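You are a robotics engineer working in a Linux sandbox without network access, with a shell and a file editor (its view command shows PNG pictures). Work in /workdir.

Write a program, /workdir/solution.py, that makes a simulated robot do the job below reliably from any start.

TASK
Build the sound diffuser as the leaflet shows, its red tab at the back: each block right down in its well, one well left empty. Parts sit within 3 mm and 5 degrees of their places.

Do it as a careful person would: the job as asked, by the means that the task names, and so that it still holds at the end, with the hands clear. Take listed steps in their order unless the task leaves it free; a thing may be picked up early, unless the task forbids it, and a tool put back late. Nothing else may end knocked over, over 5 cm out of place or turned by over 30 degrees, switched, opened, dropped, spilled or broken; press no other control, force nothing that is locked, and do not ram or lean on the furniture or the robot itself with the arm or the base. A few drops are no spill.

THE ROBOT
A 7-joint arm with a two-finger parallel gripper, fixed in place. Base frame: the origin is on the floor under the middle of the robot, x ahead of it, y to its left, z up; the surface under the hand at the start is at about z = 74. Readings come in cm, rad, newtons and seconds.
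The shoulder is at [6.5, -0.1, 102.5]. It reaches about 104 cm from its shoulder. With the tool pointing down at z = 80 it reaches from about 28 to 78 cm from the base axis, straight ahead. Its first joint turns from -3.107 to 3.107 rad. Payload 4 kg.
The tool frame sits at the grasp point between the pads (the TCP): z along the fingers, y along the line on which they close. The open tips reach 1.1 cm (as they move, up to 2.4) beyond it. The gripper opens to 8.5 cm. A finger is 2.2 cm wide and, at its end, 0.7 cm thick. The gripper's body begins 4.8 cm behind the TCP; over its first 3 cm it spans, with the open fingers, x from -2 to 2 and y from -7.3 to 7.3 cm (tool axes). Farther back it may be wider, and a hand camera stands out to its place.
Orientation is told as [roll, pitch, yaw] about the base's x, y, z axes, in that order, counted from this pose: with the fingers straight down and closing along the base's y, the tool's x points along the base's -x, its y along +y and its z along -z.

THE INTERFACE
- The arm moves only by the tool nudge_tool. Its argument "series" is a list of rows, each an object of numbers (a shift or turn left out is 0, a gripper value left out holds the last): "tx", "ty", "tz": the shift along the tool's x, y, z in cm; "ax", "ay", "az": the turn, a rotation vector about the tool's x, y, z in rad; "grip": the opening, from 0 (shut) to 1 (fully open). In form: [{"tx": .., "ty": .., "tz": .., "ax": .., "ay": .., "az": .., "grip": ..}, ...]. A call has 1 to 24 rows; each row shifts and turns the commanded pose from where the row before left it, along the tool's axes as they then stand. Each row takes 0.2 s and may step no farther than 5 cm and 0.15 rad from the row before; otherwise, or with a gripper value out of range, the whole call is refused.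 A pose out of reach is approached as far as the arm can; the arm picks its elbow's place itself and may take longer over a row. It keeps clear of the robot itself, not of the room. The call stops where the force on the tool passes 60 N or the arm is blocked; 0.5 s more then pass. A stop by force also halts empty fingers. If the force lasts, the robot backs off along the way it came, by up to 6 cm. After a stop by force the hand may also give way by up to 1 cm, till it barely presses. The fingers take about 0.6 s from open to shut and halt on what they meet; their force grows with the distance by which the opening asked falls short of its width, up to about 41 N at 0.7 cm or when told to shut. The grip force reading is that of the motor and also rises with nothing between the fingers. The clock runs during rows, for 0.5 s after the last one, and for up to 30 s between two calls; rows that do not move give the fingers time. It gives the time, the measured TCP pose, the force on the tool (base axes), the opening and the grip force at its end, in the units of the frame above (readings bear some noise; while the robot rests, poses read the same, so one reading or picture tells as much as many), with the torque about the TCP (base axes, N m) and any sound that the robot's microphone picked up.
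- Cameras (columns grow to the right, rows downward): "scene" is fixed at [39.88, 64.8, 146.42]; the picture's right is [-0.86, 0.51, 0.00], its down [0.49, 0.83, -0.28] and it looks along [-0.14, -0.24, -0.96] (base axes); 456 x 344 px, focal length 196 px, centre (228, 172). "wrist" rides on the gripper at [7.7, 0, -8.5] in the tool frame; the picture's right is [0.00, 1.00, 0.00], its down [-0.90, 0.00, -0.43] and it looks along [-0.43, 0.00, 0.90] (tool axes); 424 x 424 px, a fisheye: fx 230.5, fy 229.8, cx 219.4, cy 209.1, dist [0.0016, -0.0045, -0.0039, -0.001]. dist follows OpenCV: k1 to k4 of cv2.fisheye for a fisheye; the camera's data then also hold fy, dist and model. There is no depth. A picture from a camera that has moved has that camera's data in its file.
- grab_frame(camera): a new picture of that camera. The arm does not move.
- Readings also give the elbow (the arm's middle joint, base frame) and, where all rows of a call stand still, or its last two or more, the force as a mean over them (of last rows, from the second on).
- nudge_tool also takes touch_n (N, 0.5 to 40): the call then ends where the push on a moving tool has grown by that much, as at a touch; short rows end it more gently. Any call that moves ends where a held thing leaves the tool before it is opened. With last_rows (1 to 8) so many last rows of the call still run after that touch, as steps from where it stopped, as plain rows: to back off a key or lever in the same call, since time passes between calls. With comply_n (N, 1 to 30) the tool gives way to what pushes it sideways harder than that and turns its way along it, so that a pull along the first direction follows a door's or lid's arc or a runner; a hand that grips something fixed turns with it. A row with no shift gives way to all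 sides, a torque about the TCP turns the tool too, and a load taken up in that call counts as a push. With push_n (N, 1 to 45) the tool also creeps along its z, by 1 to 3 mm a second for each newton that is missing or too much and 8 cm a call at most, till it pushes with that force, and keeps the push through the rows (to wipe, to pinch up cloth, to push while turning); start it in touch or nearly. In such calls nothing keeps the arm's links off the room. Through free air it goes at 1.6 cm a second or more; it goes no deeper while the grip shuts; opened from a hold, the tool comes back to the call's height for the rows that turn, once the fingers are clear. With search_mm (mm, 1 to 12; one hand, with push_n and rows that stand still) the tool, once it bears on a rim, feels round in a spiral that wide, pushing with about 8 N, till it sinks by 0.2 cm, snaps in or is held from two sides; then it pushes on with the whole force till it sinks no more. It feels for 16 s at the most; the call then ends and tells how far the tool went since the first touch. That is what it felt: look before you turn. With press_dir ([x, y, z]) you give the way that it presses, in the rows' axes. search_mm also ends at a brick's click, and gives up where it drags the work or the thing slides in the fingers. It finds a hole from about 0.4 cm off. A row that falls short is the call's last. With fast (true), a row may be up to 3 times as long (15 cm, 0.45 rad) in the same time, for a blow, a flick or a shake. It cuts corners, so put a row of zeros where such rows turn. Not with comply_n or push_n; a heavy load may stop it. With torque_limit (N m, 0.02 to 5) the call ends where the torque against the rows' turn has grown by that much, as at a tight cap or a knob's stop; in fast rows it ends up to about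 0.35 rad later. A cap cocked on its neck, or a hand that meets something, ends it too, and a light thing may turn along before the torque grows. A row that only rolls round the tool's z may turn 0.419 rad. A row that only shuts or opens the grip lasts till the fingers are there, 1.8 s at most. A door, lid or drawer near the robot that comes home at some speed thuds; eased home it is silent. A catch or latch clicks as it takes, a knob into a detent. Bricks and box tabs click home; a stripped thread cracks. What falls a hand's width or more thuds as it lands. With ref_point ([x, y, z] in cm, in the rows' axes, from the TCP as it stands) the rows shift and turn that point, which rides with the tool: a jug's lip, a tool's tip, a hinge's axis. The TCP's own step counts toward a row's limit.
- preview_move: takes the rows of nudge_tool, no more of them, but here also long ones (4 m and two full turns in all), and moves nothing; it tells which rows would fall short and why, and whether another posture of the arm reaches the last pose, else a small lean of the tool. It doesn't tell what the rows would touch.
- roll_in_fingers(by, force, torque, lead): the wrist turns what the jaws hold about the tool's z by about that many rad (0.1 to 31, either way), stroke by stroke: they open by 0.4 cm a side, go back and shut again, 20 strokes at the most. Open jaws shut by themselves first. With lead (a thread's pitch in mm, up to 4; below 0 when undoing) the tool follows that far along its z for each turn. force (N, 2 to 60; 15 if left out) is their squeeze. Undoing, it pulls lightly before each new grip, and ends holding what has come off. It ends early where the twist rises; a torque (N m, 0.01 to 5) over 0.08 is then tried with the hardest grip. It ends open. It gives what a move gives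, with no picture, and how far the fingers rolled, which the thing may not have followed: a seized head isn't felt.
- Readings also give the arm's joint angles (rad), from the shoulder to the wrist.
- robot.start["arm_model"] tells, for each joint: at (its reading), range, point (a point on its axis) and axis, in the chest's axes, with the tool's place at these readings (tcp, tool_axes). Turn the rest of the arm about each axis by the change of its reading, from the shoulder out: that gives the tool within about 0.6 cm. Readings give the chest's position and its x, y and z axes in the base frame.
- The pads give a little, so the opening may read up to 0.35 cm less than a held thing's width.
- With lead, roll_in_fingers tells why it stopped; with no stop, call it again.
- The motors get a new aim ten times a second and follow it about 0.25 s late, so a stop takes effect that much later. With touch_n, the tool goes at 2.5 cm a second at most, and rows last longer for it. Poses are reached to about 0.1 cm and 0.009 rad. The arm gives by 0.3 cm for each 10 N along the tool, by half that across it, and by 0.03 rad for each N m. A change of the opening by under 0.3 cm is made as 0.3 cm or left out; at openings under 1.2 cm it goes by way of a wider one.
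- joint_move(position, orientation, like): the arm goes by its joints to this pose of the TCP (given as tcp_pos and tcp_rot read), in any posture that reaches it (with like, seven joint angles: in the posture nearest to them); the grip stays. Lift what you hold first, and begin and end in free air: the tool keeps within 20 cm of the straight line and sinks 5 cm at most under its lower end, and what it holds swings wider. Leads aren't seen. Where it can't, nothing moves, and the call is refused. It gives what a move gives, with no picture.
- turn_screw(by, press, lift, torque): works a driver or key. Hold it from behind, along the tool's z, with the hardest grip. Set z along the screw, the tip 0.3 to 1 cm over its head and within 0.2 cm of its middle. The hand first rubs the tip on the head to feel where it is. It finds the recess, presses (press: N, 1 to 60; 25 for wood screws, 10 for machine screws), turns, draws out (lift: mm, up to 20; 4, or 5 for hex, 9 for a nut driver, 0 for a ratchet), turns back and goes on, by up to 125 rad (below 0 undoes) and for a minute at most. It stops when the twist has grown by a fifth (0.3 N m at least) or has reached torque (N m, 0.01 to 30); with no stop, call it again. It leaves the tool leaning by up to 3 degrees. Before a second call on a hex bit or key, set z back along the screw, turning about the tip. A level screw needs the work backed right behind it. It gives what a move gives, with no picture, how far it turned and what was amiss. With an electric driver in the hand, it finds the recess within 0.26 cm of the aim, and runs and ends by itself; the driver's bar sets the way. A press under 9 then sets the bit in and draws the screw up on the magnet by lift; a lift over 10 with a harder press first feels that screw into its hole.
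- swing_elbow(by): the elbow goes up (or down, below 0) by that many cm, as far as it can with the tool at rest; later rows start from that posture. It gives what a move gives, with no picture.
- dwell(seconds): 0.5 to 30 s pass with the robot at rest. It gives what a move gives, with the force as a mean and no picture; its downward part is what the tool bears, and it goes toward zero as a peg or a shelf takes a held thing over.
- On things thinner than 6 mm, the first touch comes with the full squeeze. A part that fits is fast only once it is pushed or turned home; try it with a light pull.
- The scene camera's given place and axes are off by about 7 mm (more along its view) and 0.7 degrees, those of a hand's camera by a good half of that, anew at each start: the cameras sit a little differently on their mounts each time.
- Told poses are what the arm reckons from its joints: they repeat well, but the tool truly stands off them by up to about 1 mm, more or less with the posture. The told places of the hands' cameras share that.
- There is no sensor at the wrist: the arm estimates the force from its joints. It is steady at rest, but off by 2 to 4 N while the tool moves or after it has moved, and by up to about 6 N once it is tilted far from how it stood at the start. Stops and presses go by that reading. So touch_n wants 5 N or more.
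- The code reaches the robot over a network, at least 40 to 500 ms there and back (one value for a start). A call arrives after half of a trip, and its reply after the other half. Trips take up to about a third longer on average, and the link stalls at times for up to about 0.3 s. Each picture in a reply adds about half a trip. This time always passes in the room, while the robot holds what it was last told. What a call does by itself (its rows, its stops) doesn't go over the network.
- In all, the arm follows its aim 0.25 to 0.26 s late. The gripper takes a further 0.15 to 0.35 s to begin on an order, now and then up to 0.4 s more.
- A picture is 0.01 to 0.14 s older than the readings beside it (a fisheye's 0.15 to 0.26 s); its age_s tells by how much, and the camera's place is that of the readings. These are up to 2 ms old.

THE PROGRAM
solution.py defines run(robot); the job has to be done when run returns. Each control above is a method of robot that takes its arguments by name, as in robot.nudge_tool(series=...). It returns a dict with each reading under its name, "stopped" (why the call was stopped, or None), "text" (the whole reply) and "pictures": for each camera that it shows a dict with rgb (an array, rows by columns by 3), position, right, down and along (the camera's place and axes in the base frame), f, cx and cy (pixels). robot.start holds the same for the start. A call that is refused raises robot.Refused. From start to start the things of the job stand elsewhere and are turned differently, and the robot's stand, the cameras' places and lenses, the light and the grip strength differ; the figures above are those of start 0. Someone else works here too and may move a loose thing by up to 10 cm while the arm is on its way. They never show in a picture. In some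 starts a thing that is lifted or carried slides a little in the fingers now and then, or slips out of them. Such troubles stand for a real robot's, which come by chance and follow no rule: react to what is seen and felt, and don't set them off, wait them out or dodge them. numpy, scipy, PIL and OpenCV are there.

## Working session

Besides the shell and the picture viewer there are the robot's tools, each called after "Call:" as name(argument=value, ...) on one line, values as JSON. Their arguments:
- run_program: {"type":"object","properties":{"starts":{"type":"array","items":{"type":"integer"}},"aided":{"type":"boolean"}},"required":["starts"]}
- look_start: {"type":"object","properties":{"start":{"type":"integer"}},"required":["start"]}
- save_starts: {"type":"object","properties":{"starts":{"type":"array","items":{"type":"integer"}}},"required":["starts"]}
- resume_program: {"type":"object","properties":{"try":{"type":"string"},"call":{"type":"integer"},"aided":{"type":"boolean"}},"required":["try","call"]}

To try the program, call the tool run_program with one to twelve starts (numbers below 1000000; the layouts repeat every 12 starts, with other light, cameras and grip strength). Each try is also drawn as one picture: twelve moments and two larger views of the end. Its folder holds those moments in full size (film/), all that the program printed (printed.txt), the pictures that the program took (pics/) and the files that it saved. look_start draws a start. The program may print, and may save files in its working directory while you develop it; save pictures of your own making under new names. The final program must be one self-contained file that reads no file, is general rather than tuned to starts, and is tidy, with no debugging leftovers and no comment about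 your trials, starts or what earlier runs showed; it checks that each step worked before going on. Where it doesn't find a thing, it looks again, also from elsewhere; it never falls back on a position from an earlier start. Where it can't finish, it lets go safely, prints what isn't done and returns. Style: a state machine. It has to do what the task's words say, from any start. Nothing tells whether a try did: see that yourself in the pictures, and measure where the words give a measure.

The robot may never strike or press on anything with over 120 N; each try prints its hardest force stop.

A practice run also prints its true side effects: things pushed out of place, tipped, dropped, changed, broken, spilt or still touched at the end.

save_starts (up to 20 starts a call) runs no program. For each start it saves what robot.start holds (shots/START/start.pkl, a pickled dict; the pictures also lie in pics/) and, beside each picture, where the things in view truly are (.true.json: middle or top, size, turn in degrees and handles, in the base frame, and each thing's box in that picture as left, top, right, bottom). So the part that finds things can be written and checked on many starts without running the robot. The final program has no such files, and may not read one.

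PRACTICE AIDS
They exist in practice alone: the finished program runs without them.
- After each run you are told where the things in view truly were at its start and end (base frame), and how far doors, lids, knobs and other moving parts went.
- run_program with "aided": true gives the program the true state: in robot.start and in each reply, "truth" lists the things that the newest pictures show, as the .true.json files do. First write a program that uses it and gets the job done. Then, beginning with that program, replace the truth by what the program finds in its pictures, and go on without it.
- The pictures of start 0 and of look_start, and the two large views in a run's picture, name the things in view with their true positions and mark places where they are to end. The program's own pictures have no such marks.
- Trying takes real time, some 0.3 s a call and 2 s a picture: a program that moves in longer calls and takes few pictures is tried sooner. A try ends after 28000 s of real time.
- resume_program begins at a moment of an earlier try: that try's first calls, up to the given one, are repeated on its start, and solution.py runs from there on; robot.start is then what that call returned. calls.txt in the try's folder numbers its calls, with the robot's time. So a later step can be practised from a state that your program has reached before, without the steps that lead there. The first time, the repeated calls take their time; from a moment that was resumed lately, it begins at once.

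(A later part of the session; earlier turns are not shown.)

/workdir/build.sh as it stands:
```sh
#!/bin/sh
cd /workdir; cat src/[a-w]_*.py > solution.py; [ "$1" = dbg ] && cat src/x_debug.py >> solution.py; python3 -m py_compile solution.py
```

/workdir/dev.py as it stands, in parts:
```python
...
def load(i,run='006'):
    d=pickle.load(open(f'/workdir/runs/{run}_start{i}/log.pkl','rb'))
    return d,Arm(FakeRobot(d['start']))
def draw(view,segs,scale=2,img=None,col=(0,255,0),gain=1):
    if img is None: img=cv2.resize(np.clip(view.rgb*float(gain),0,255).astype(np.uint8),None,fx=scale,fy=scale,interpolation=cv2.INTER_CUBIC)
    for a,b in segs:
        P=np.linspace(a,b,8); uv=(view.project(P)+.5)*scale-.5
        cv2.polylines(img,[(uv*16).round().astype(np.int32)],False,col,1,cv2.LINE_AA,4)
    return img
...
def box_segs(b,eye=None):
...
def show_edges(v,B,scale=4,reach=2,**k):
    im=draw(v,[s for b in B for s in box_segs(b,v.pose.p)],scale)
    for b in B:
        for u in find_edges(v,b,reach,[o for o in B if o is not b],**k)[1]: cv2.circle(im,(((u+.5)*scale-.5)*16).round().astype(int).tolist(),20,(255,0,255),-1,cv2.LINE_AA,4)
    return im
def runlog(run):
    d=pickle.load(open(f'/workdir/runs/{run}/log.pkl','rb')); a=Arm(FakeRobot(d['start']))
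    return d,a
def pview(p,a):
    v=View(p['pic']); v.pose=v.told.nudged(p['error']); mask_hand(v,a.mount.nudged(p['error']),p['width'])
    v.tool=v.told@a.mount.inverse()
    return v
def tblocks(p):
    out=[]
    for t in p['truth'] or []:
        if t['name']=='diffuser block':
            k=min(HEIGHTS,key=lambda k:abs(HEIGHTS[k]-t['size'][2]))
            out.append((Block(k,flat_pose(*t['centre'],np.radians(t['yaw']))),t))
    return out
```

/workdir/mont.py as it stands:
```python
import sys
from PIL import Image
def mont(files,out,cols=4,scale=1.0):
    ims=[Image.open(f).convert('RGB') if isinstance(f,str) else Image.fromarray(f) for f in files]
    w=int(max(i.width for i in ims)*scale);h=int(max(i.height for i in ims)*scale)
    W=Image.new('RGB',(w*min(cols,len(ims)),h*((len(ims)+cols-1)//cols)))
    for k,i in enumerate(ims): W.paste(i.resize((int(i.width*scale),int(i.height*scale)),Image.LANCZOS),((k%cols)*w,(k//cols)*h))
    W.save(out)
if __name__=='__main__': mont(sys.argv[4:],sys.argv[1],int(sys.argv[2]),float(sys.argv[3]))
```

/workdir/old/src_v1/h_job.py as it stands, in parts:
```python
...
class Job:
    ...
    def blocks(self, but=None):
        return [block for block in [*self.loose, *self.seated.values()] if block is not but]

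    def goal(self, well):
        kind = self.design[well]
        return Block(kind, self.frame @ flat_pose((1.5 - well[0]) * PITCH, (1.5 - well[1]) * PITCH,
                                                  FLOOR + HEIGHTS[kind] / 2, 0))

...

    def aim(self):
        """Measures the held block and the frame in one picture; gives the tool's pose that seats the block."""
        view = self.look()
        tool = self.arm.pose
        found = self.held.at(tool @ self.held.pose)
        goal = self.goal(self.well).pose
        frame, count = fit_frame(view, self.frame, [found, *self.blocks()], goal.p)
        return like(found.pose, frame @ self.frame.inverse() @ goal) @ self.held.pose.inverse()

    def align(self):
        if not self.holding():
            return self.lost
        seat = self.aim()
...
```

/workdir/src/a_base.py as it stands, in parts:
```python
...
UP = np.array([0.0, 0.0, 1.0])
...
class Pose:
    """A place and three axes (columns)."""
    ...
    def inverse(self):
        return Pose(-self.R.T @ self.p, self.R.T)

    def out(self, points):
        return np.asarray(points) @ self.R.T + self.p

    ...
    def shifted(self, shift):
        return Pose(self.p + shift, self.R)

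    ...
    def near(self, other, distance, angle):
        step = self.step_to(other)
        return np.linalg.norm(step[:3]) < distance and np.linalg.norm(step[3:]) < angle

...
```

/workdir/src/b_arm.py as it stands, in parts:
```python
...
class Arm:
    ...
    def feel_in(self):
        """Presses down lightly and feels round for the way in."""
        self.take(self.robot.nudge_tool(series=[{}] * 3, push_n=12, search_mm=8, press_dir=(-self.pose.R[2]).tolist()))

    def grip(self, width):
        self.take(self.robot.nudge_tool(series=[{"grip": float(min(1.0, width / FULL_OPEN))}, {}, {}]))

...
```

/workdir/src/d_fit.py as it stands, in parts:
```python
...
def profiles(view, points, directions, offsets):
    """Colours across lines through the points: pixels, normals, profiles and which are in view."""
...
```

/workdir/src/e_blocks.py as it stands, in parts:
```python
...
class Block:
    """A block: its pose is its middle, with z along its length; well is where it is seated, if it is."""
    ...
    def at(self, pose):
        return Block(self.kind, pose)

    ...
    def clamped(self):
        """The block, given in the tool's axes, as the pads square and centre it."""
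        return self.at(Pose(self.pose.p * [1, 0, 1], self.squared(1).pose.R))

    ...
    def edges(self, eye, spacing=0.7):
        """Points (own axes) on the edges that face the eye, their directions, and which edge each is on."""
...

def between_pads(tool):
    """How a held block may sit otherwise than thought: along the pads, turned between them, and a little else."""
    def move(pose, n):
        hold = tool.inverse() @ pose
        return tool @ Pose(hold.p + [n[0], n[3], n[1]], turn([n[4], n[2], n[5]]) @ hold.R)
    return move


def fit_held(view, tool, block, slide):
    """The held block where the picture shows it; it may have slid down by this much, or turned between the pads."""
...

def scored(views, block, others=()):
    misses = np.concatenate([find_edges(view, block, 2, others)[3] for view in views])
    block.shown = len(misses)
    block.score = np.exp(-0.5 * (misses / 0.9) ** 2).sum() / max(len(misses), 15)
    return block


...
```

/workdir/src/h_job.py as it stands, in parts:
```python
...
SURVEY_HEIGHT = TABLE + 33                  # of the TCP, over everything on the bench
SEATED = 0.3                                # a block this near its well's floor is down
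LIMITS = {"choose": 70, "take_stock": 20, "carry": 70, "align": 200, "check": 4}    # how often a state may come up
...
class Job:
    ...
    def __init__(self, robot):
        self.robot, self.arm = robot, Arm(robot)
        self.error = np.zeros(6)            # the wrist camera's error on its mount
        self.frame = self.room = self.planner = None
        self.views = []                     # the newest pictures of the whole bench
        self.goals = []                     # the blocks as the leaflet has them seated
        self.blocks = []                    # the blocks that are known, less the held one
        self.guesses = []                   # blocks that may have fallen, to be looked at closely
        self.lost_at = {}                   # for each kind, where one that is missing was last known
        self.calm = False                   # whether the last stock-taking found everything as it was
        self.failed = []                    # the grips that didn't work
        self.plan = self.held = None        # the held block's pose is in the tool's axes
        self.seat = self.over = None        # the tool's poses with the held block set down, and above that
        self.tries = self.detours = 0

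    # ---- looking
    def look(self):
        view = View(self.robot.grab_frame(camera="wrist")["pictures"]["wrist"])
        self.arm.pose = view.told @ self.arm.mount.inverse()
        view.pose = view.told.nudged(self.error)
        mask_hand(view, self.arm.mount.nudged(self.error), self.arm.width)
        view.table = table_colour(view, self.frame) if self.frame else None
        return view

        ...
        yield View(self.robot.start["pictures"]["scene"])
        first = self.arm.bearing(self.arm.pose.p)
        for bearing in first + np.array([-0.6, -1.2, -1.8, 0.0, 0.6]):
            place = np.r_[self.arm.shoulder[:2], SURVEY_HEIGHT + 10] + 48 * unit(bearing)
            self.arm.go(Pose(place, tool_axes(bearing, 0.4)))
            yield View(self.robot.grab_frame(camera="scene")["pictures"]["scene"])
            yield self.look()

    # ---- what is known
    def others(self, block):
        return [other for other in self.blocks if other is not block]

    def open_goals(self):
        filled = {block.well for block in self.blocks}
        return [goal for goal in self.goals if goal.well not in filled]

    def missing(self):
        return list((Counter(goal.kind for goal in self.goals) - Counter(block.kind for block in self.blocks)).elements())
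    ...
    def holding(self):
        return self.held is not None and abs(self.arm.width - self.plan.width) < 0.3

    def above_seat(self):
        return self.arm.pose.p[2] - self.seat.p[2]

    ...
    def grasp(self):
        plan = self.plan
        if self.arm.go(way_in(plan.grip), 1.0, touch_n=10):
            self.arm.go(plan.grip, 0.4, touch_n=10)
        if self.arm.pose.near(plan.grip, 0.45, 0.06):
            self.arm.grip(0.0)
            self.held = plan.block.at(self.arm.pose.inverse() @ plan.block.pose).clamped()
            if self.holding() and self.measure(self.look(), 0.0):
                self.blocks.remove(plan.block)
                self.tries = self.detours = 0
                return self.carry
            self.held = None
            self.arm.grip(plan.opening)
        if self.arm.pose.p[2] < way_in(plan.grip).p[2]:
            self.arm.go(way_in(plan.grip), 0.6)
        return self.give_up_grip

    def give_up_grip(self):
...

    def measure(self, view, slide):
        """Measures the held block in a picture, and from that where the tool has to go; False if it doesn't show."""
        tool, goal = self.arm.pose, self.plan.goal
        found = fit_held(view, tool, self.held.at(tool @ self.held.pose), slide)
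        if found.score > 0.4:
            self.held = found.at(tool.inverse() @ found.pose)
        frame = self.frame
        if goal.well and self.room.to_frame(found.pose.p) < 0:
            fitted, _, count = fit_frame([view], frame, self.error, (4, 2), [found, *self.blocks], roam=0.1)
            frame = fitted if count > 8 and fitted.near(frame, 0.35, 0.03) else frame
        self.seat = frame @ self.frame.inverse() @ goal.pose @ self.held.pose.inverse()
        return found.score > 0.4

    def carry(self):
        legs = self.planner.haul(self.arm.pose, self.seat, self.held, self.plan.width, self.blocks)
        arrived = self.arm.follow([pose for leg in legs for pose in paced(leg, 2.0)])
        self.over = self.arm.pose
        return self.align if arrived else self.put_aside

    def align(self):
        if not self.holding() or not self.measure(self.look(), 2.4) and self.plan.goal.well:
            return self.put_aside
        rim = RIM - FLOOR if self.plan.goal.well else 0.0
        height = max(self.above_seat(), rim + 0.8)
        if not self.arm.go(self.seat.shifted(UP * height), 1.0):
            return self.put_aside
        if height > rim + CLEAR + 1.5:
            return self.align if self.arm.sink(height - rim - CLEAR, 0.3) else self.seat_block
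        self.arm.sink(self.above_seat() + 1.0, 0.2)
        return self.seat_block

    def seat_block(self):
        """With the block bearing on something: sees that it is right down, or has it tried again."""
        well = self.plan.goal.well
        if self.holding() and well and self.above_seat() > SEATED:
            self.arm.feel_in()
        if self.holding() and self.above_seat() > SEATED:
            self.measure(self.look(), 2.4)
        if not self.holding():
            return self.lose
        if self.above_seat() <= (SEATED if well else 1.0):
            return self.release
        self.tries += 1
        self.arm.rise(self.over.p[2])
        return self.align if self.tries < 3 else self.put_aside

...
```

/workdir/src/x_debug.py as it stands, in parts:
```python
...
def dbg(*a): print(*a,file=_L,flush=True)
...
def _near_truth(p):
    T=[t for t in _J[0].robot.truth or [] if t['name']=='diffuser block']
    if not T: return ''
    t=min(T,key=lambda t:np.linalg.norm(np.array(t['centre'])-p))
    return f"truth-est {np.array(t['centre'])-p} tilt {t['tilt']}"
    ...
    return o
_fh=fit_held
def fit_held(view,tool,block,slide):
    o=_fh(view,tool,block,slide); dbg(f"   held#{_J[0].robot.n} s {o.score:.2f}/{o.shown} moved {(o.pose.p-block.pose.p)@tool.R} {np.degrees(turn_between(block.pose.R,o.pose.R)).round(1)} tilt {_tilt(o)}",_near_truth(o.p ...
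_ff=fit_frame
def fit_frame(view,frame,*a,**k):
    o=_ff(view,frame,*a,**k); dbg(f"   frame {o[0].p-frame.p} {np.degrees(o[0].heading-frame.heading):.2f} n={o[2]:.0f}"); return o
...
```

```bash
cd /workdir && cat > t24.py <<'E'
from dev import *
ims=[]
for run,calls in (('008_start1',(205,255,43)),('008_start6',(287,292)),('008_start4',(109,263,280))):
    d,a=runlog(run)
    for p in d['pics']:
        if p['call'] in calls:
            v=pview(p,a); prior=Block(p['held'][0],Pose(*p['held'][1:])).clamped(); prior=prior.at(v.tool@prior.pose)
            f=fit_held(v,v.tool,prior,2.4); print(p['call'],scored([v],prior).score,f.score,prior.shown)
            v.rgb=np.clip(255*(v.rgb/255.)**.7,0,255).astype(np.uint8)
            im=show_edges(v,[prior],4); im=draw(v,box_segs(f,v.pose.p),4,im,(255,255,0)); ims.append(im[720:1320,630:1130])
mont(ims,'v/a.png',4,.9)
E
python3 t24.py
```

```text
43 0.7816367818528605 0.8772887112501842 19
205 0.5851742705908427 0.7562738533766484 31
255 0.7300156654863498 0.7339091761407432 41
287 0.3024914591007823 0.5661079236101768 10
292 0.4318062444943933 0.49846699694553126 10
109 0.5456705709718637 0.8210664144719321 25
263 0.32838169214691687 0.7188330348033191 10
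280 0.13347161354034262 0.5832148840919898 10
```

View /workdir/v/a.png

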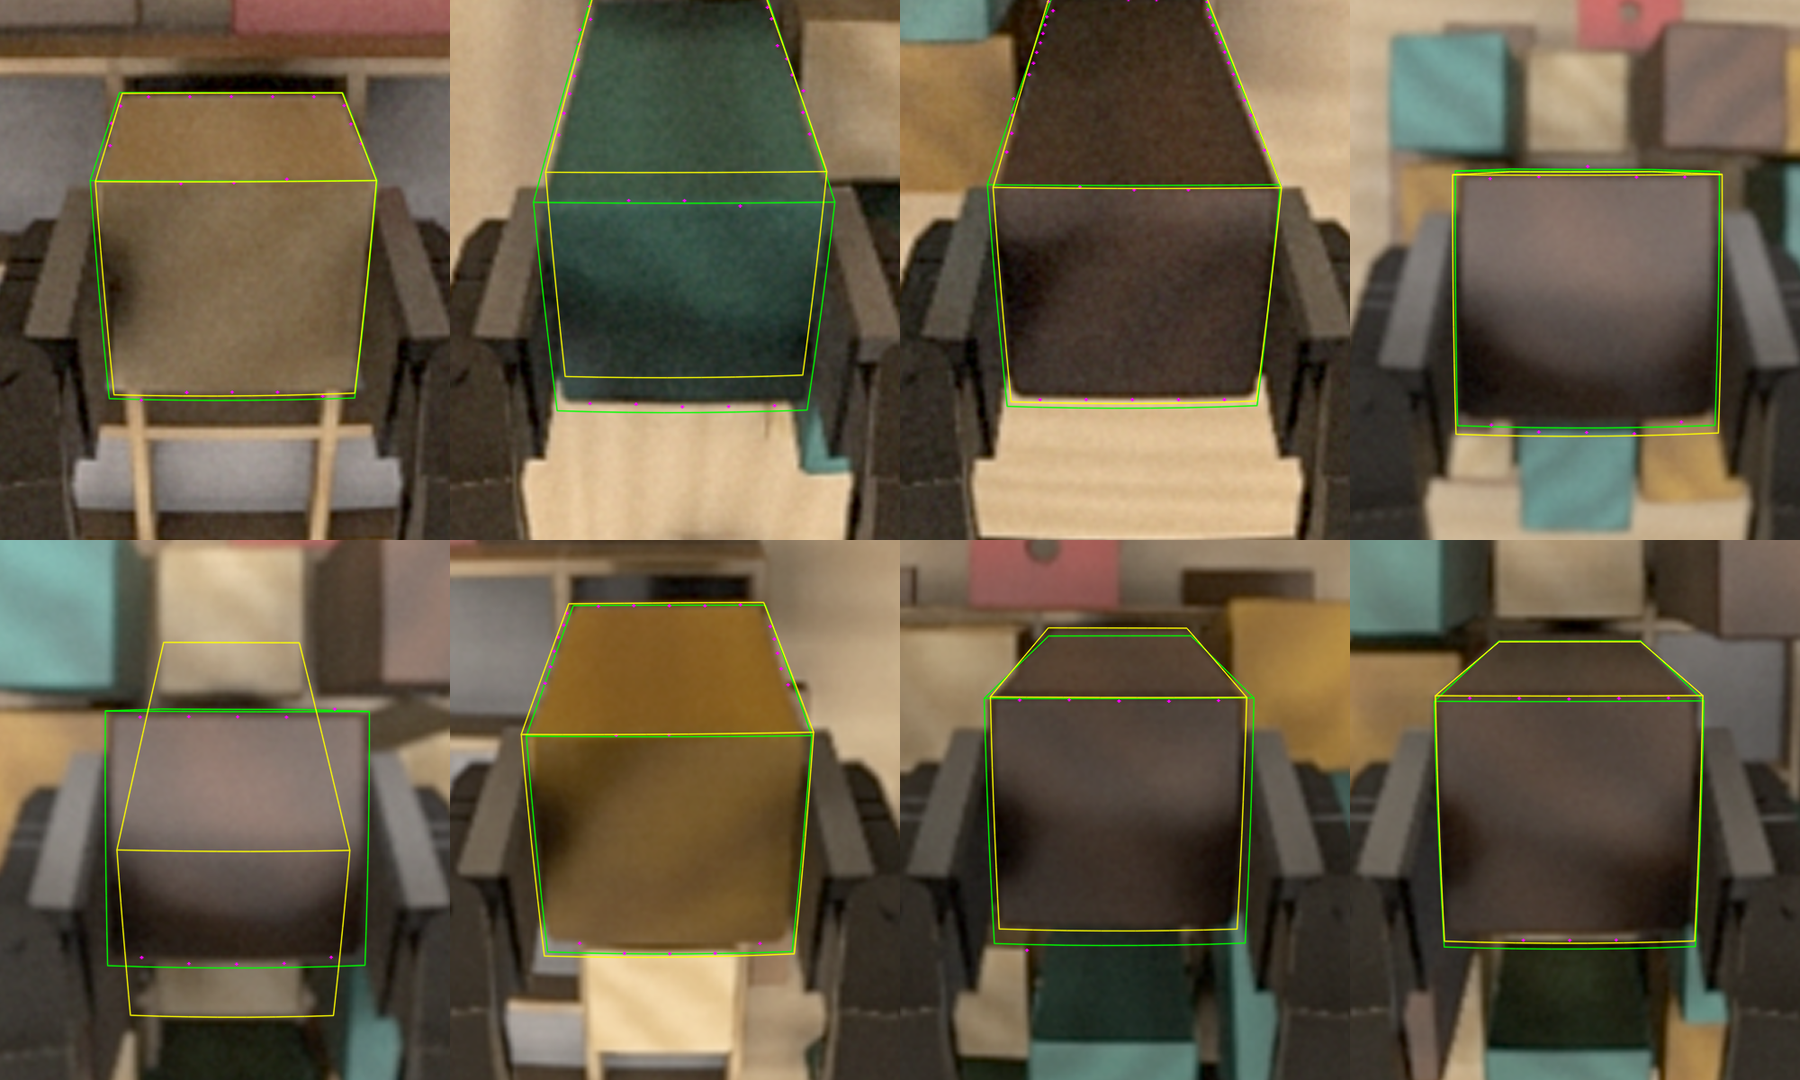

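```bash
cd /workdir && python3 - <<'E'
p='/workdir/src/e_blocks.py'; s=open(p).read()
a=s.index('def between_pads'); b=s.index('def scored(views')
s=s[:a]+'''def find_held(view, tool, block, way, shifts):
    """The held block, shifted along a way between the pads to where the edges across the pads show best."""
    across = np.argmax(abs(tool.R[:, 1] @ block.pose.R))
    local, directions, names = block.edges(view.pose.p, 0.35)
    local, names = local[directions[:, across] > 0], names[directions[:, across] > 0]
    points = block.pose.out(local) + shifts[:, None, None] * way
    _, _, colours, seen = profiles(view, points.reshape(-1, 3), tool.R[:, 1], np.array([-1.2, 1.2]))
    steps = (np.diff(np.log(colours + 0.004), axis=1)[:, 0] * seen[:, None]).reshape(*points.shape)
    strengths = [np.linalg.norm(steps[:, names == name].mean(1), axis=1) for name in np.unique(names)]
    scores = np.mean(np.sqrt(strengths), 0) * (1 - 0.12 * abs(shifts))
    found = block.at(block.pose.shifted(way * shifts[scores.argmax()]))
    return scored([view], found)


'''+s[b:]
open(p,'w').write(s)
E
cat > t23.py <<'E'
from dev import *
np.set_printoptions(suppress=True,precision=2,linewidth=200)
for run in sys.argv[1:]:
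    d,a=runlog(run); E=[];held=None
    for p in d['pics']:
        if p['state'] not in('grasp','align') or p['held'] is None or abs(p['width']-3.8)>.3: continue
        v=pview(p,a); first=p['state']=='grasp'
        if first: held=Block(p['held'][0],Pose(*p['held'][1:3])).clamped()
        prior=held.at(v.tool@held.pose)
        if first: f=find_held(v,v.tool,prior,np.cross(v.tool.R[:,1],UP),np.arange(-.4,.41,.02))
        else: f=find_held(v,v.tool,prior,-UP,np.arange(-.2,2.4,.04))
        b,t=min(tblocks(p),key=lambda bt:np.linalg.norm(bt[0].pose.p-f.pose.p))
        e=(b.pose.p-f.pose.p-[0,0,.07])@v.tool.R; e0=(b.pose.p-prior.pose.p-[0,0,.07])@v.tool.R
        E.append([*e,*e0,f.score])
        if abs(e).max()>.27 or f.score<.3 or abs(e0).max()>.3: print('  ',p['call'],p['state'],f.kind,'prior',e0,'err',e,t['tilt'],'s %.2f'%f.score)
        if first: held=f.at(v.tool.inverse()@f.pose)
    E=np.array(E); print(run,len(E),np.median(E,0),np.median(abs(E-np.median(E,0)),0)*1.5)
E
python3 t23.py 008_start0 008_start1 008_start4 008_start5 008_start6
```

```text
008_start0 54 [-0.05 -0.05  0.06 -0.04 -0.05  0.06  0.74] [0.05 0.03 0.04 0.05 0.03 0.03 0.14]
   272 align brown prior [-0.02  0.09 -0.05] err [ 0.06  0.09 -1.09] 0 s 0.42
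008_start1 56 [ 0.   -0.   -0.03  0.   -0.   -0.03  0.71] [0.04 0.04 0.05 0.06 0.04 0.03 0.09]
   74 align cream prior [-0.02  0.03  0.55] err [0.01 0.03 0.23] 1 s 0.73
   77 align cream prior [-0.05 -0.02  0.5 ] err [-0.04 -0.02  0.38] 1 s 0.76
   79 align cream prior [-0.04 -0.01  0.51] err [-0.03 -0.01  0.39] 1 s 0.69
   178 align teal prior [ 0.1   0.02 -1.37] err [ 0.3   0.01 -3.68] 20 s 0.14
   180 align teal prior [-0.53 -0.01 -2.48] err [-0.52 -0.01 -2.6 ] 41 s 0.11
   196 align teal prior [0.05 0.02 0.73] err [0.06 0.01 0.01] 1 s 0.65
   198 align teal prior [ 0.06 -0.02  0.64] err [ 0.07 -0.02 -0.08] 1 s 0.64
   209 align teal prior [-0.1  -0.02  0.84] err [-0.01 -0.01  0.37] 1 s 0.68
   212 align teal prior [-0.15  0.03  0.91] err [-0.02  0.02  0.12] 1 s 0.56
   214 align teal prior [-0.1  -0.02  0.91] err [ 0.04 -0.02  0.12] 1 s 0.62
   260 align brown prior [-0.11 -0.05  0.46] err [-0.01 -0.05  0.2 ] 0 s 0.61
   263 align brown prior [-0.09  0.03  0.4 ] err [0.03 0.03 0.07] 0 s 0.51
   265 align brown prior [-0.12 -0.01  0.38] err [ 0.   -0.01  0.04] 1 s 0.56
   280 align brown prior [0.01 0.   0.07] err [0.01 0.   0.07] 0 s 0.16
   282 align brown prior [-0.03  0.08  0.13] err [-0.03  0.08  0.13] 1 s 0.24
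008_start4 60 [-0.02 -0.    0.13 -0.02 -0.    0.15  0.66] [0.04 0.03 0.05 0.06 0.03 0.04 0.12]
   247 align teal prior [ 0.03 -0.02  0.35] err [ 0.08 -0.02  0.08] 1 s 0.34
   250 align teal prior [ 0.1  -0.03  0.32] err [ 0.15 -0.03  0.05] 0 s 0.40
   252 align teal prior [ 0.02 -0.01  0.33] err [ 0.07 -0.01  0.05] 0 s 0.36
   266 align brown prior [ 0.14 -0.02  0.15] err [ 0.14 -0.02  0.15] 2 s 0.27
   285 align brown prior [ 0.1  -0.08  0.2 ] err [ 0.04 -0.08  0.39] 1 s 0.36
008_start5 56 [ 0.13 -0.01  0.15  0.1  -0.01  0.15  0.49] [0.05 0.06 0.05 0.05 0.06 0.04 0.13]
   102 align cream prior [-0.1  -0.09  0.33] err [-0.08 -0.09  0.13] 0 s 0.55
   105 align cream prior [-0.16 -0.14  0.35] err [-0.15 -0.14  0.19] 0 s 0.51
   107 align cream prior [-0.14 -0.09  0.34] err [-0.13 -0.09  0.18] 0 s 0.58
   136 align orange prior [-0.16 -0.08  0.34] err [-0.12 -0.09 -0.06] 1 s 0.74
   139 align orange prior [-0.12 -0.11  0.37] err [-0.09 -0.11  0.05] 1 s 0.69
   141 align orange prior [-0.08 -0.07  0.37] err [-0.06 -0.06  0.06] 0 s 0.59
   203 align teal prior [-0.19 -0.05  0.57] err [-0.05 -0.05  0.03] 0 s 0.77
   206 align teal prior [-0.24 -0.06  0.59] err [-0.09 -0.06  0.05] 1 s 0.68
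   208 align teal prior [-0.21 -0.07  0.65] err [-0.06 -0.07  0.11] 1 s 0.75
   220 align teal prior [-0.06 -0.05  0.36] err [-0.05 -0.05  0.16] 0 s 0.85
   223 align teal prior [-0.04 -0.1   0.35] err [-0.02 -0.1   0.11] 0 s 0.77
   237 align brown prior [-0.21 -0.09  0.81] err [-0.14 -0.09  0.06] 0 s 0.82
   240 align brown prior [-0.19 -0.05  0.81] err [-0.12 -0.05  0.06] 0 s 0.60
   242 align brown prior [-0.19 -0.13  0.78] err [-0.12 -0.13  0.02] 0 s 0.46
   287 align brown prior [-0.19 -0.13  0.02] err [-0.21 -0.13  0.05] 1 s 0.22
008_start6 57 [-0.09 -0.09  0.07 -0.1  -0.09  0.11  0.69] [0.06 0.03 0.06 0.08 0.03 0.05 0.14]
```

```bash
cd /workdir && python3 - <<'E'
p='/workdir/src/e_blocks.py'; s=open(p).read()
s=s.replace('''    found = block.at(block.pose.shifted(way * shifts[scores.argmax()]))
    return scored([view], found)
''','''    found = block.at(block.pose.shifted(way * shifts[scores.argmax()]))
    return found if scored([view], found).score > scored([view], block).score - 0.05 else block
''')
open(p,'w').write(s)
p='/workdir/src/h_job.py'; s=open(p).read()
s=s.replace('''        self.plan = self.held = None        # the held block's pose is in the tool's axes
        self.seat = self.over = None        # the tool's poses with the held block set down, and above that
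        self.tries = self.detours = 0
''','''        self.plan = None
        self.taken = self.held = None       # the block in the tool's axes: as it was taken, and as it is now
        self.seat = self.over = None        # the tool's poses with the held block set down, and above that
        self.tries = self.detours = 0       # the held block's tries at its goal, and its changes of goal
''')
a=s.index("            self.held = plan.block.at(self.arm.pose.inverse()"); b=s.index("            self.held = None\n            self.arm.grip(plan.opening)")
s=s[:a]+'''            self.held = plan.block.at(self.arm.pose.inverse() @ plan.block.pose).clamped()
            if self.holding():
                view, tool = self.look(), self.arm.pose
                found = find_held(view, tool, self.held.at(tool @ self.held.pose), np.cross(tool.R[:, 1], UP),
                                  np.arange(-0.4, 0.41, 0.02))
                self.taken = self.held = found.at(tool.inverse() @ found.pose)
                self.seat = plan.goal.pose @ self.held.pose.inverse()
                self.blocks.remove(plan.block)
                self.tries = self.detours = 0
                return self.carry
'''+s[b:]
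a=s.index("    def measure(self"); b=s.index("    def carry(self")
s=s[:a]+s[b:]
s=s.replace('''    # ---- what is known
''','''    def aim(self):
        """Measures in one picture how far the held block has slid and where its well is, and so the tool's seat."""
        view, tool = self.look(), self.arm.pose
        found = find_held(view, tool, self.taken.at(tool @ self.taken.pose), -UP, np.arange(0.0, 2.4, 0.04))
        self.held = found.at(tool.inverse() @ found.pose)
        frame, _, count = fit_frame([view], self.frame, self.error, (4, 2), [found, *self.blocks], roam=0.1)
        if not (self.plan.goal.well and count > 8 and frame.near(self.frame, 0.35, 0.03)):
            frame = self.frame
        self.seat = frame @ self.frame.inverse() @ self.plan.goal.pose @ self.held.pose.inverse()

    # ---- what is known
''')
s=s.replace('''        if not self.holding() or not self.measure(self.look(), 2.4) and self.plan.goal.well:
            return self.put_aside
        rim =''','''        if not self.holding():
            return self.lose
        self.aim()
        rim =''')
a=s.index("        well = self.plan.goal.well\n        if self.holding() and well"); b=s.index("        self.tries += 1")
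s=s[:a]+'''        well = self.plan.goal.well
        if self.holding() and well and self.arm.pose.out(self.taken.pose.p)[2] > self.plan.goal.pose.p[2] + 0.3:
            self.arm.feel_in()
            self.aim()
        if not self.holding():
            return self.lose
        if self.above_seat() < (SEATED if well else 1.5):
            return self.release
'''+s[b:]
s=s.replace("SEATED = 0.3                                # a block this near its well's floor is down","SEATED = 0.55                               # a block that bears this near its well's floor isn't on the rim")
open(p,'w').write(s)
p='/workdir/src/x_debug.py'; s=open(p).read()
a=s.index('_fh=fit_held'); b=s.index('_ff=fit_frame')
s=s[:a]+'''_fh=find_held
def find_held(view,tool,block,*a):
    o=_fh(view,tool,block,*a); dbg(f"   held#{_J[0].robot.n} s {o.score:.2f}/{o.shown} moved {(o.pose.p-block.pose.p)@tool.R}",_near_truth(o.pose.p)); return o
'''+s[b:]
open(p,'w').write(s)
E
./build.sh dbg
```

```text
(no output)
```

Call:
run_program(starts=[4,6], aided=true)

```text
start 4: the program ran to its end; ended at 820 s after 436 calls; force stops 0; side effects: none; picture: runs/014_start4/film.png
truly, at the start (base frame, cm): diffuser block middle [47.7, 37.6, 78.1], turned 97.0 degrees; diffuser block middle [33.8, 41.4, 75.7], turned -78.0 degrees; diffuser block middle [63.7, 54.0, 79.3], turned 111.0 degrees; diffuser block middle [38.1, 33.7, 76.9], turned -74.0 degrees; diffuser block middle [25.9, 45.4, 76.9], turned 23.0 degrees; diffuser block middle [53.9, 41.9, 79.3], turned 83.0 degrees; diffuser block middle [52.2, 32.1, 78.1], turned -45.0 degrees; diffuser block middle [36.8, 72.7, 79.3], turned 167.0 degrees; diffuser block middle [30.5, 32.5, 75.7], turned 140.0 degrees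; diffuser block middle [33.2, 61.0, 78.1], turned 97.0 degrees; diffuser block middle [22.0, 39.2, 75.7], turned 12.0 degrees; diffuser block middle [18.0, 49.0, 75.7], turned -160.0 degrees; diffuser block middle [24.2, 56.9, 78.1], turned 107.0 degrees; diffuser block middle [41.4, 27.7, 76.9], turned -156.0 degrees; diffuser block middle [29.0, 67.9, 79.3], turned -58.0 degrees; pencil microphone middle [49.0, 17.2, 76.2], turned -135.0 degrees
truly, at the end (base frame, cm): diffuser block middle [38.0, 50.1, 79.0], turned -135.0 degrees; diffuser block middle [35.0, 53.2, 76.6], turned -135.0 degrees; diffuser block middle [44.1, 56.2, 80.2], turned 135.0 degrees; diffuser block middle [53.4, 53.2, 77.8], turned -135.0 degrees; diffuser block middle [41.1, 47.1, 77.8], turned 45.0 degrees; diffuser block middle [44.1, 44.0, 80.2], turned 45.0 degrees; diffuser block middle [50.2, 50.2, 79.0], turned 45.0 degrees; diffuser block middle [50.2, 56.2, 80.2], turned 135.0 degrees; diffuser block middle [41.1, 53.2, 76.6], turned 135.0 degrees; diffuser block middle [44.2, 62.4, 79.0], turned 45.0 degrees; diffuser block middle [47.2, 59.3, 76.6], turned 45.0 degrees; diffuser block middle [47.2, 47.1, 76.6], turned -45.0 degrees; diffuser block middle [44.1, 50.1, 79.0], turned 45.0 degrees; diffuser block middle [41.0, 59.3, 77.8], turned -135.0 degrees; diffuser block middle [38.0, 56.2, 80.2], turned -45.0 degrees; pencil microphone middle [52.5, 20.7, 76.2], turned 45.0 degrees

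start 6: the program ran to its end; ended at 914 s after 494 calls; force stops 0; side effects: none; picture: runs/014_start6/film.png
truly, at the start (base frame, cm): diffuser block middle [53.0, 36.1, 78.1], turned -36.0 degrees; diffuser block middle [33.5, 42.6, 75.7], turned -151.0 degrees; diffuser block middle [61.3, 41.3, 79.3], turned 109.0 degrees; diffuser block middle [42.1, 36.5, 76.9], turned -37.0 degrees; diffuser block middle [27.9, 47.5, 76.9], turned -11.0 degrees; diffuser block middle [53.7, 45.1, 79.3], turned -39.0 degrees; diffuser block middle [47.2, 31.8, 78.1], turned -12.0 degrees; diffuser block middle [32.8, 77.2, 79.3], turned -41.0 degrees; diffuser block middle [28.9, 37.4, 75.7], turned -105.0 degrees; diffuser block middle [26.6, 64.0, 78.1], turned -49.0 degrees; diffuser block middle [21.3, 42.6, 75.7], turned -13.0 degrees; diffuser block middle [9.4, 55.5, 75.7], turned 80.0 degrees; diffuser block middle [23.5, 54.3, 78.1], turned -67.0 degrees; diffuser block middle [37.3, 32.5, 76.9], turned -31.0 degrees; diffuser block middle [39.4, 69.3, 79.3], turned -155.0 degrees; pencil microphone middle [52.5, 20.7, 76.2], turned 45.0 degrees
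truly, at the end (base frame, cm): diffuser block middle [44.0, 50.1, 79.0], turned -45.0 degrees; diffuser block middle [47.1, 47.1, 76.6], turned -135.0 degrees; diffuser block middle [44.1, 56.2, 80.2], turned 135.0 degrees; diffuser block middle [53.2, 53.3, 77.8], turned 45.0 degrees; diffuser block middle [41.0, 47.0, 77.8], turned -45.0 degrees; diffuser block middle [44.0, 44.0, 80.2], turned 45.0 degrees; diffuser block middle [50.1, 50.1, 79.0], turned 45.0 degrees; diffuser block middle [50.1, 56.3, 80.2], turned -45.0 degrees; diffuser block middle [34.8, 53.2, 76.6], turned -135.0 degrees; diffuser block middle [44.0, 62.4, 79.0], turned -45.0 degrees; diffuser block middle [40.9, 53.2, 76.6], turned -44.0 degrees; diffuser block middle [47.0, 59.3, 76.6], turned 45.0 degrees; diffuser block middle [37.9, 50.2, 79.0], turned -45.0 degrees; diffuser block middle [40.9, 59.3, 77.8], turned -45.0 degrees; diffuser block middle [37.9, 56.3, 80.2], turned -135.0 degrees; pencil microphone middle [52.5, 20.7, 76.2], turned 45.0 degrees
```

```bash
cd /workdir && cat > summ.py <<'E'
import sys,re,glob,pickle,numpy as np,collections
PAT=[r.split() for r in ("teal cream brown orange","orange brown - teal","brown cream teal cream","cream teal orange brown")]
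H={"cream":3.4,"orange":5.8,"teal":8.2,"brown":10.6}
def endcheck(run):
    d=pickle.load(open(run+'/log.pkl','rb')); P=d['pics']; T={}
    for p in P[-10:]:
        for t in p['truth'] or []:
            if t['name']=='diffuser block': T[tuple(np.round(np.array(t['centre'])/2))]=t
    if not T: return 'no truth'
    p,R=P[-1]['frame']; ok=set(); bad=[]
    for t in T.values():
        l=(np.array(t['centre'])-p)@R; r,c=np.round(1.5-l[:2]/4.34).astype(int); k=min(H,key=lambda k:abs(H[k]-t['size'][2]))
        if 0<=r<4 and 0<=c<4 and PAT[r][c]==k and abs(t['centre'][2]-74.9-H[k]/2)<.15 and min(t['tilt'],180-t['tilt'])<3: ok.add((r,c))
        else: bad.append((k,l.round(1).tolist(),t['tilt']))
    return f"{len(ok)}/15 {bad or ''}"
for run in sorted(sum((glob.glob(f'/workdir/runs/{a}*') for a in sys.argv[1:]),[])):
    L=open(run+'/dbg.txt').read(); C=collections.Counter(re.findall(r'^(\w+) #',L,re.M))
    last=re.findall(r'cpu (\d+) real (\d+)',L)[-1]
    print(run.split('/')[-1],endcheck(run),{k:v for k,v in C.items() if k in('take_stock','hunt','lose','put_aside','give_up_grip','carry','check')},'retries',C['seat_block']-C['release'],'search',L.count('first touch')+L.count('felt'),'alarm',L.count('ALARM'),'prev',L.count('preview'),'cpu/real',*last,'TB' if 'Traceback' in L else '',open(run+'/printed.txt').read()[:200])
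E
python3 summ.py 014; grep -v "^    #\|^choose\|^grasp\|^carry\|^align\|^approach\|^release\|^seat_block\|frame\|held#\|refit#" runs/014_start4/dbg.txt | cut -c1-170 | head -90
```

```text
014_start4 15/15  {'carry': 17, 'put_aside': 1, 'lose': 1, 'take_stock': 1, 'hunt': 1, 'check': 1} retries 0 search 3 alarm 0 prev 15 cpu/real 60 694  
014_start6 15/15  {'carry': 16, 'take_stock': 4, 'give_up_grip': 1, 'put_aside': 1, 'lose': 1, 'hunt': 1, 'check': 1} retries 0 search 5 alarm 2 prev 0 cpu/real 64 740  
calibrate #3 cpu 3 real 8
    [  7.6  20.1 -29.7  -0.1   0.5  -0.2] [43.99 53.24 74.06]
    c0.87 c0.86 c0.86 t0.85 t0.84 o0.83 o0.83 o0.84 c0.83 b0.81 t0.81 b0.81 t0.85 b0.82 b0.79 missing [] calm False
read_leaflet #37 cpu 17 real 59
   plan 3.7 cream [-15.65  -1.13   1.7 ] tilt 0.0 s 0.86/272 -> (3, 0) leans [0. 0.] swivel [ 0.8 -0.3] open 6.0
    above seat [ 0.13  0.04 -0.1 ]
   plan 3.9 cream [-24.16  -5.09   1.7 ] tilt 0.0 s 0.86/21 -> (2, 1) leans [0. 0.] swivel [-0.1 -0.2] open 6.0
    above seat [ 0.14  0.08 -0.03]
   plan 4.3 cream [-21.42  15.43   1.7 ] tilt 0.0 s 0.53/9 -> (2, 3) leans [0. 0.] swivel [-1.   1.5] open 6.0
    above seat [-0.02  0.02  0.  ]
   plan 4.6 cream [-25.47   5.73   1.7 ] tilt 0.0 s 0.94/22 -> (0, 1) leans [10. 10.] swivel [ 0.6 -0.2] open 6.0
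put_aside #102 cpu 28 real 166
lose #102 cpu 28 real 166
take_stock #103 cpu 28 real 168
    c*0.65 c*0.75 c*0.55 o0.87 o0.83 t0.85 o0.83 t0.83 t0.81 t0.80 b0.79 b0.78 b0.78 b0.77 missing ['cream'] calm True
hunt #125 cpu 31 real 188
     merit[10] 0.84 cream [-13.05  -1.16   1.9 ] tilt 90.0 s 0.84/278 col 0.72 truth-est [ 0.01  0.02 -0.06] tilt 90
     merit[10] 0.84 cream [-13.05  -1.16   1.9 ] tilt 90.0 s 0.84/278 col 0.72 truth-est [ 0.01  0.02 -0.06] tilt 90
     merit[5] 0.86 cream [-13.14  -1.17   1.9 ] tilt 90.0 s 0.86/135 col 0.65 truth-est [ 0.06  0.09 -0.06] tilt 90
     merit[5] 0.87 cream [-13.14  -1.17   1.9 ] tilt 90.0 s 0.87/135 col 0.65 truth-est [ 0.07  0.09 -0.06] tilt 90
     merit[5] 0.87 cream [-13.14  -1.17   1.9 ] tilt 90.0 s 0.87/135 col 0.65 truth-est [ 0.07  0.09 -0.06] tilt 90
     merit[5] 0.87 cream [-13.14  -1.17   1.9 ] tilt 90.0 s 0.87/135 col 0.65 truth-est [ 0.07  0.09 -0.06] tilt 90
     merit[5] 0.87 cream [-13.14  -1.17   1.9 ] tilt 90.0 s 0.87/135 col 0.65 truth-est [ 0.07  0.09 -0.06] tilt 90
    c*0.65 c*0.75 c*0.55 o0.87 o0.83 t0.85 o0.83 t0.83 t0.81 t0.80 b0.79 b0.78 b0.78 b0.77 c~0.87 missing [] calm True
   plan 18.8 cream [-13.14  -1.17   1.9 ] tilt 90.0 s 0.87/135 -> cream [-21.   17.    1.7] tilt 0.0 s 0.00/0 leans [ 40. -50.] swivel [0.8 1.5] open 6.0
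    above seat [-0.04 -0.05 -0.1 ]
   plan 4.7 cream [-21.   17.    1.7] tilt 0.0 s 0.81/15 -> (0, 1) leans [10. 10.] swivel [ 0.  -0.2] open 6.0
    above seat [-0.01 -0.02 -0.02]
   plan 1.7 orange [-18.39   7.29   2.9 ] tilt 0.0 s 0.44/10 -> (3, 2) leans [0. 0.] swivel [-0.8 -0.1] open 6.0
    above seat [0.17 0.1  0.01]
   plan 2.2 orange [-17.96  -9.6    2.9 ] tilt 0.0 s 0.12/2 -> (0, 3) leans [10. 10.] swivel [ 1.  -0.1] open 6.0
    above seat [ 0.04  0.27 -0.  ]
   plan 2.2 orange [-19.96 -16.17   2.9 ] tilt 0.0 s 0.66/20 -> (1, 0) leans [5. 5.] swivel [-0.2 -0.3] open 6.0
    above seat [0.04 0.01 0.04]
   plan 1.8 teal [-11.4   16.61   4.1 ] tilt 0.0 s 0.87/63 -> (2, 2) leans [5. 5.] swivel [ 0.6 -0.1] open 6.0
    above seat [ 0.07  0.02 -0.01]
   plan 2.1 teal [ -9.16 -20.7    4.1 ] tilt 0.0 s 0.81/39 -> (1, 3) leans [5. 5.] swivel [-1.4 -0.1] open 6.0
    above seat [-0.   -0.02 -0.15]
   plan 1.9 teal [ -8.46 -13.59   4.1 ] tilt 0.0 s 0.77/63 -> (3, 1) leans [0. 0.] swivel [-0.6  1.4] open 6.0
    above seat [0.03 0.01 0.01]
   plan 2.4 teal [-2.2  13.13  4.1 ] tilt 0.0 s 0.84/47 -> (0, 0) leans [10. 10.] swivel [ 0.5 -0.2] open 6.0
    above seat [ 0.07  0.01 -0.  ]
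   plan 1.5 brown [ -0.98 -15.     5.3 ] tilt 0.0 s 0.80/55 -> (3, 3) leans [5. 5.] swivel [ 0.7 -0.1] open 6.0
    above seat [0.06 0.1  0.03]
   plan 2.2 brown [-0.27 20.99  5.3 ] tilt 0.0 s 0.70/55 -> (2, 0) leans [10. 10.] swivel [-0.7 -0.3] open 6.0
    above seat [ 0.12  0.01 -0.05]
   plan 3.2 brown [ 8.64 18.88  5.3 ] tilt 0.0 s 0.55/55 -> (0, 2) leans [20. 20.] swivel [ 0.2 -0.1] open 6.0
    above seat [ 0.32 -0.42 -0.04]
   plan 4.2 brown [ 14.48 -13.34   5.3 ] tilt 0.0 s 0.85/55 -> (1, 1) leans [20. 20.] swivel [-0.4 -0.2] open 6.0
    above seat [ 0.17 -0.01  0.01]
   plan 4.2 brown [ 14.41 -13.36   5.3 ] tilt 0.0 s 0.85/55 -> (1, 1) leans [20. 20.] swivel [-0.4 -0.2] open 6.0
check #413 cpu 59 real 675
    c*0.57 c*0.72 c*0.68 c*0.75 o*0.75 o*0.62 o*0.72 t*0.60 t*0.77 t*0.61 t*0.66 b*0.64 b*0.65 b*0.71 b*0.68 missing [] calm False
wind_up #436 cpu 60 real 694
```

```bash
cd /workdir && grep "preview" runs/014_start4/dbg.txt | cut -c1-200 | sed -n '1,3p;14,15p'; grep -h "first touch\|felt" runs/014_start*/dbg.txt | cut -c1-330; grep -A32 "plan 3.2 brown" runs/014_start4/dbg.txt | cut -c1-190
```

```text
    #137 preview would fall short: row 6, 16 (row 6: joint 6 at its end (1 is at the shoulder); short by 1.5 cm and 0.227 rad; another posture of the arm reaches the last pose)
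    #138 preview would fall short: row 6, 14 (row 6: joint 6 at its end (1 is at the shoulder); short by 1.5 cm and 0.227 rad; another posture of the arm reaches the last pose)
    #139 preview would fall short: row 6, 14, 15, 16, 17 (row 6: joint 6 at its end (1 is at the shoulder); short by 1.5 cm and 0.227 rad; another posture of the arm reaches the last pose
    #150 preview would fall short: row 6, 14 (row 6: joint 6 at its end (1 is at the shoulder); short by 1.5 cm and 0.227 rad; another posture of the arm reaches the last pose)
    #151 preview would fall short: row 6, 14 (row 6: joint 6 at its end (1 is at the shoulder); short by 1.5 cm and 0.227 rad; another posture of the arm reaches the last pose)
    #185 nudge n=3 t=338.0 p=[46.72, 59.04, 79.05] F=[0.5, -2.4, 2.0] w=3.8 stopped in row 3: it sank and bears again, or is held from two sides the tool went since the first touch: [-0.05, -0.01, -1.19]
    #224 nudge n=3 t=424.0 p=[53.2, 53.43, 80.13] F=[-6.0, -7.2, 10.0] w=3.8  the tool went since the first touch: [0.01, 0.25, 0.0]
    #386 nudge n=3 t=747.8 p=[50.07, 55.49, 85.02] F=[-2.6, 9.2, 5.1] w=3.8  the tool went since the first touch: [0.29, -0.45, -0.04]
    #268 nudge n=3 t=491.6 p=[53.07, 53.02, 80.73] F=[-0.4, -1.5, -0.7] w=3.81 stopped in row 3: it sank and bears again, or is held from two sides the tool went since the first touch: [-0.03, -0.04, -1.18]
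    #310 nudge n=3 t=585.2 p=[37.86, 50.44, 82.8] F=[-4.6, -8.3, 9.4] w=3.81  the tool went since the first touch: [-0.11, 0.4, 0.02]
    #359 nudge n=3 t=672.2 p=[43.78, 62.33, 82.53] F=[1.3, -5.1, 6.4] w=3.81  the tool went since the first touch: [-0.06, 0.04, -0.04]
    #421 nudge n=3 t=796.4 p=[44.13, 56.25, 85.02] F=[-0.2, -1.9, -0.3] w=3.81 stopped in row 3: it sank and bears again, or is held from two sides the tool went since the first touch: [0.08, -0.01, -1.15]
    #444 nudge n=3 t=840.2 p=[37.67, 55.96, 84.93] F=[-0.6, -1.2, -0.4] w=3.81 stopped in row 3: it sank and bears again, or is held from two sides the tool went since the first touch: [0.09, -0.08, -1.19]
   plan 3.2 brown [ 8.64 18.88  5.3 ] tilt 0.0 s 0.55/55 -> (0, 2) leans [20. 20.] swivel [ 0.2 -0.1] open 6.0
approach #371 cpu 59 real 577
    #372 nudge n=3 t=703.6 p=[34.75, 43.94, 101.27] F=[0.7, -1.0, 0.6] w=6.0 
    #373 nudge n=16 t=707.6 p=[36.69, 72.24, 89.03] F=[1.3, -1.9, 2.3] w=6.0 
   refit#374 brown [ 8.63 18.85  5.3 ] tilt 0.0 s 0.80/20 moved [ 0.02 -0.02  0.  ] truth-est [ 0.05  0.04 -0.06] tilt 0
grasp #374 cpu 59 real 580
    #375 nudge n=4 t=709.3 p=[36.76, 72.29, 87.6] F=[0.9, -1.0, 0.3] w=6.0 
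    #376 nudge n=11 t=712.1 p=[36.62, 72.21, 84.16] F=[2.2, -2.0, 1.8] w=6.0 
    #377 nudge n=3 t=713.8 p=[36.63, 72.22, 84.17] F=[2.0, -1.8, 1.6] w=3.8 
   held#378 s 0.40/8 moved [0.13 0.   0.05] truth-est [ 0.   -0.05 -0.06] tilt 0
carry #378 cpu 59 real 585
    #379 nudge n=18 t=718.3 p=[49.75, 55.87, 95.04] F=[0.5, -0.4, -0.7] w=3.8 
align #379 cpu 59 real 589
   held#380 s 0.40/8 moved [0. 0. 0.] truth-est [ 0.04 -0.03 -0.06] tilt 1
   frame [0. 0. 0.] 0.00 n=0
    #381 nudge n=3 t=719.7 p=[49.66, 55.97, 95.02] F=[0.5, -0.3, 0.0] w=3.8 
    #382 nudge n=23 t=724.9 p=[49.67, 56.03, 88.18] F=[0.7, -1.4, 0.9] w=3.8 
align #382 cpu 59 real 596
   held#383 s 0.32/8 moved [0. 0. 0.] truth-est [-0.   -0.03  0.  ] tilt 0
   frame [0. 0. 0.] 0.00 n=0
    #384 nudge n=3 t=726.4 p=[49.79, 55.96, 88.19] F=[0.5, -1.1, 0.2] w=3.8 
    #385 nudge n=21 t=729.9 p=[49.72, 55.91, 86.14] F=[0.2, -1.0, 0.0] w=3.8 stopped in row 14: TOUCH
seat_block #385 cpu 59 real 602
    #386 nudge n=3 t=747.8 p=[50.07, 55.49, 85.02] F=[-2.6, 9.2, 5.1] w=3.8  the tool went since the first touch: [0.29, -0.45, -0.04]
   held#387 s 0.22/8 moved [0. 0. 0.] truth-est [-0.11 -0.05  0.07] tilt 2
   frame [0. 0. 0.] 0.00 n=0
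    above seat [ 0.32 -0.42 -0.04]
release #387 cpu 59 real 634
    #388 nudge n=3 t=750.5 p=[50.05, 55.49, 85.02] F=[1.8, -0.3, 0.5] w=4.93 
    #389 nudge n=7 t=752.5 p=[50.63, 54.56, 88.3] F=[1.2, -1.0, -0.8] w=4.93 
    #390 nudge n=14 t=755.9 p=[34.8, 43.95, 101.41] F=[1.5, -1.1, -1.3] w=4.93 
    #392 swing n=0 t=757.0 p=[34.8, 43.95, 101.39] F=[1.5, -1.1, -1.3] w=4.93  out of reach, approached as far as the arm can: row 1
choose #392 cpu 59 real 642
```

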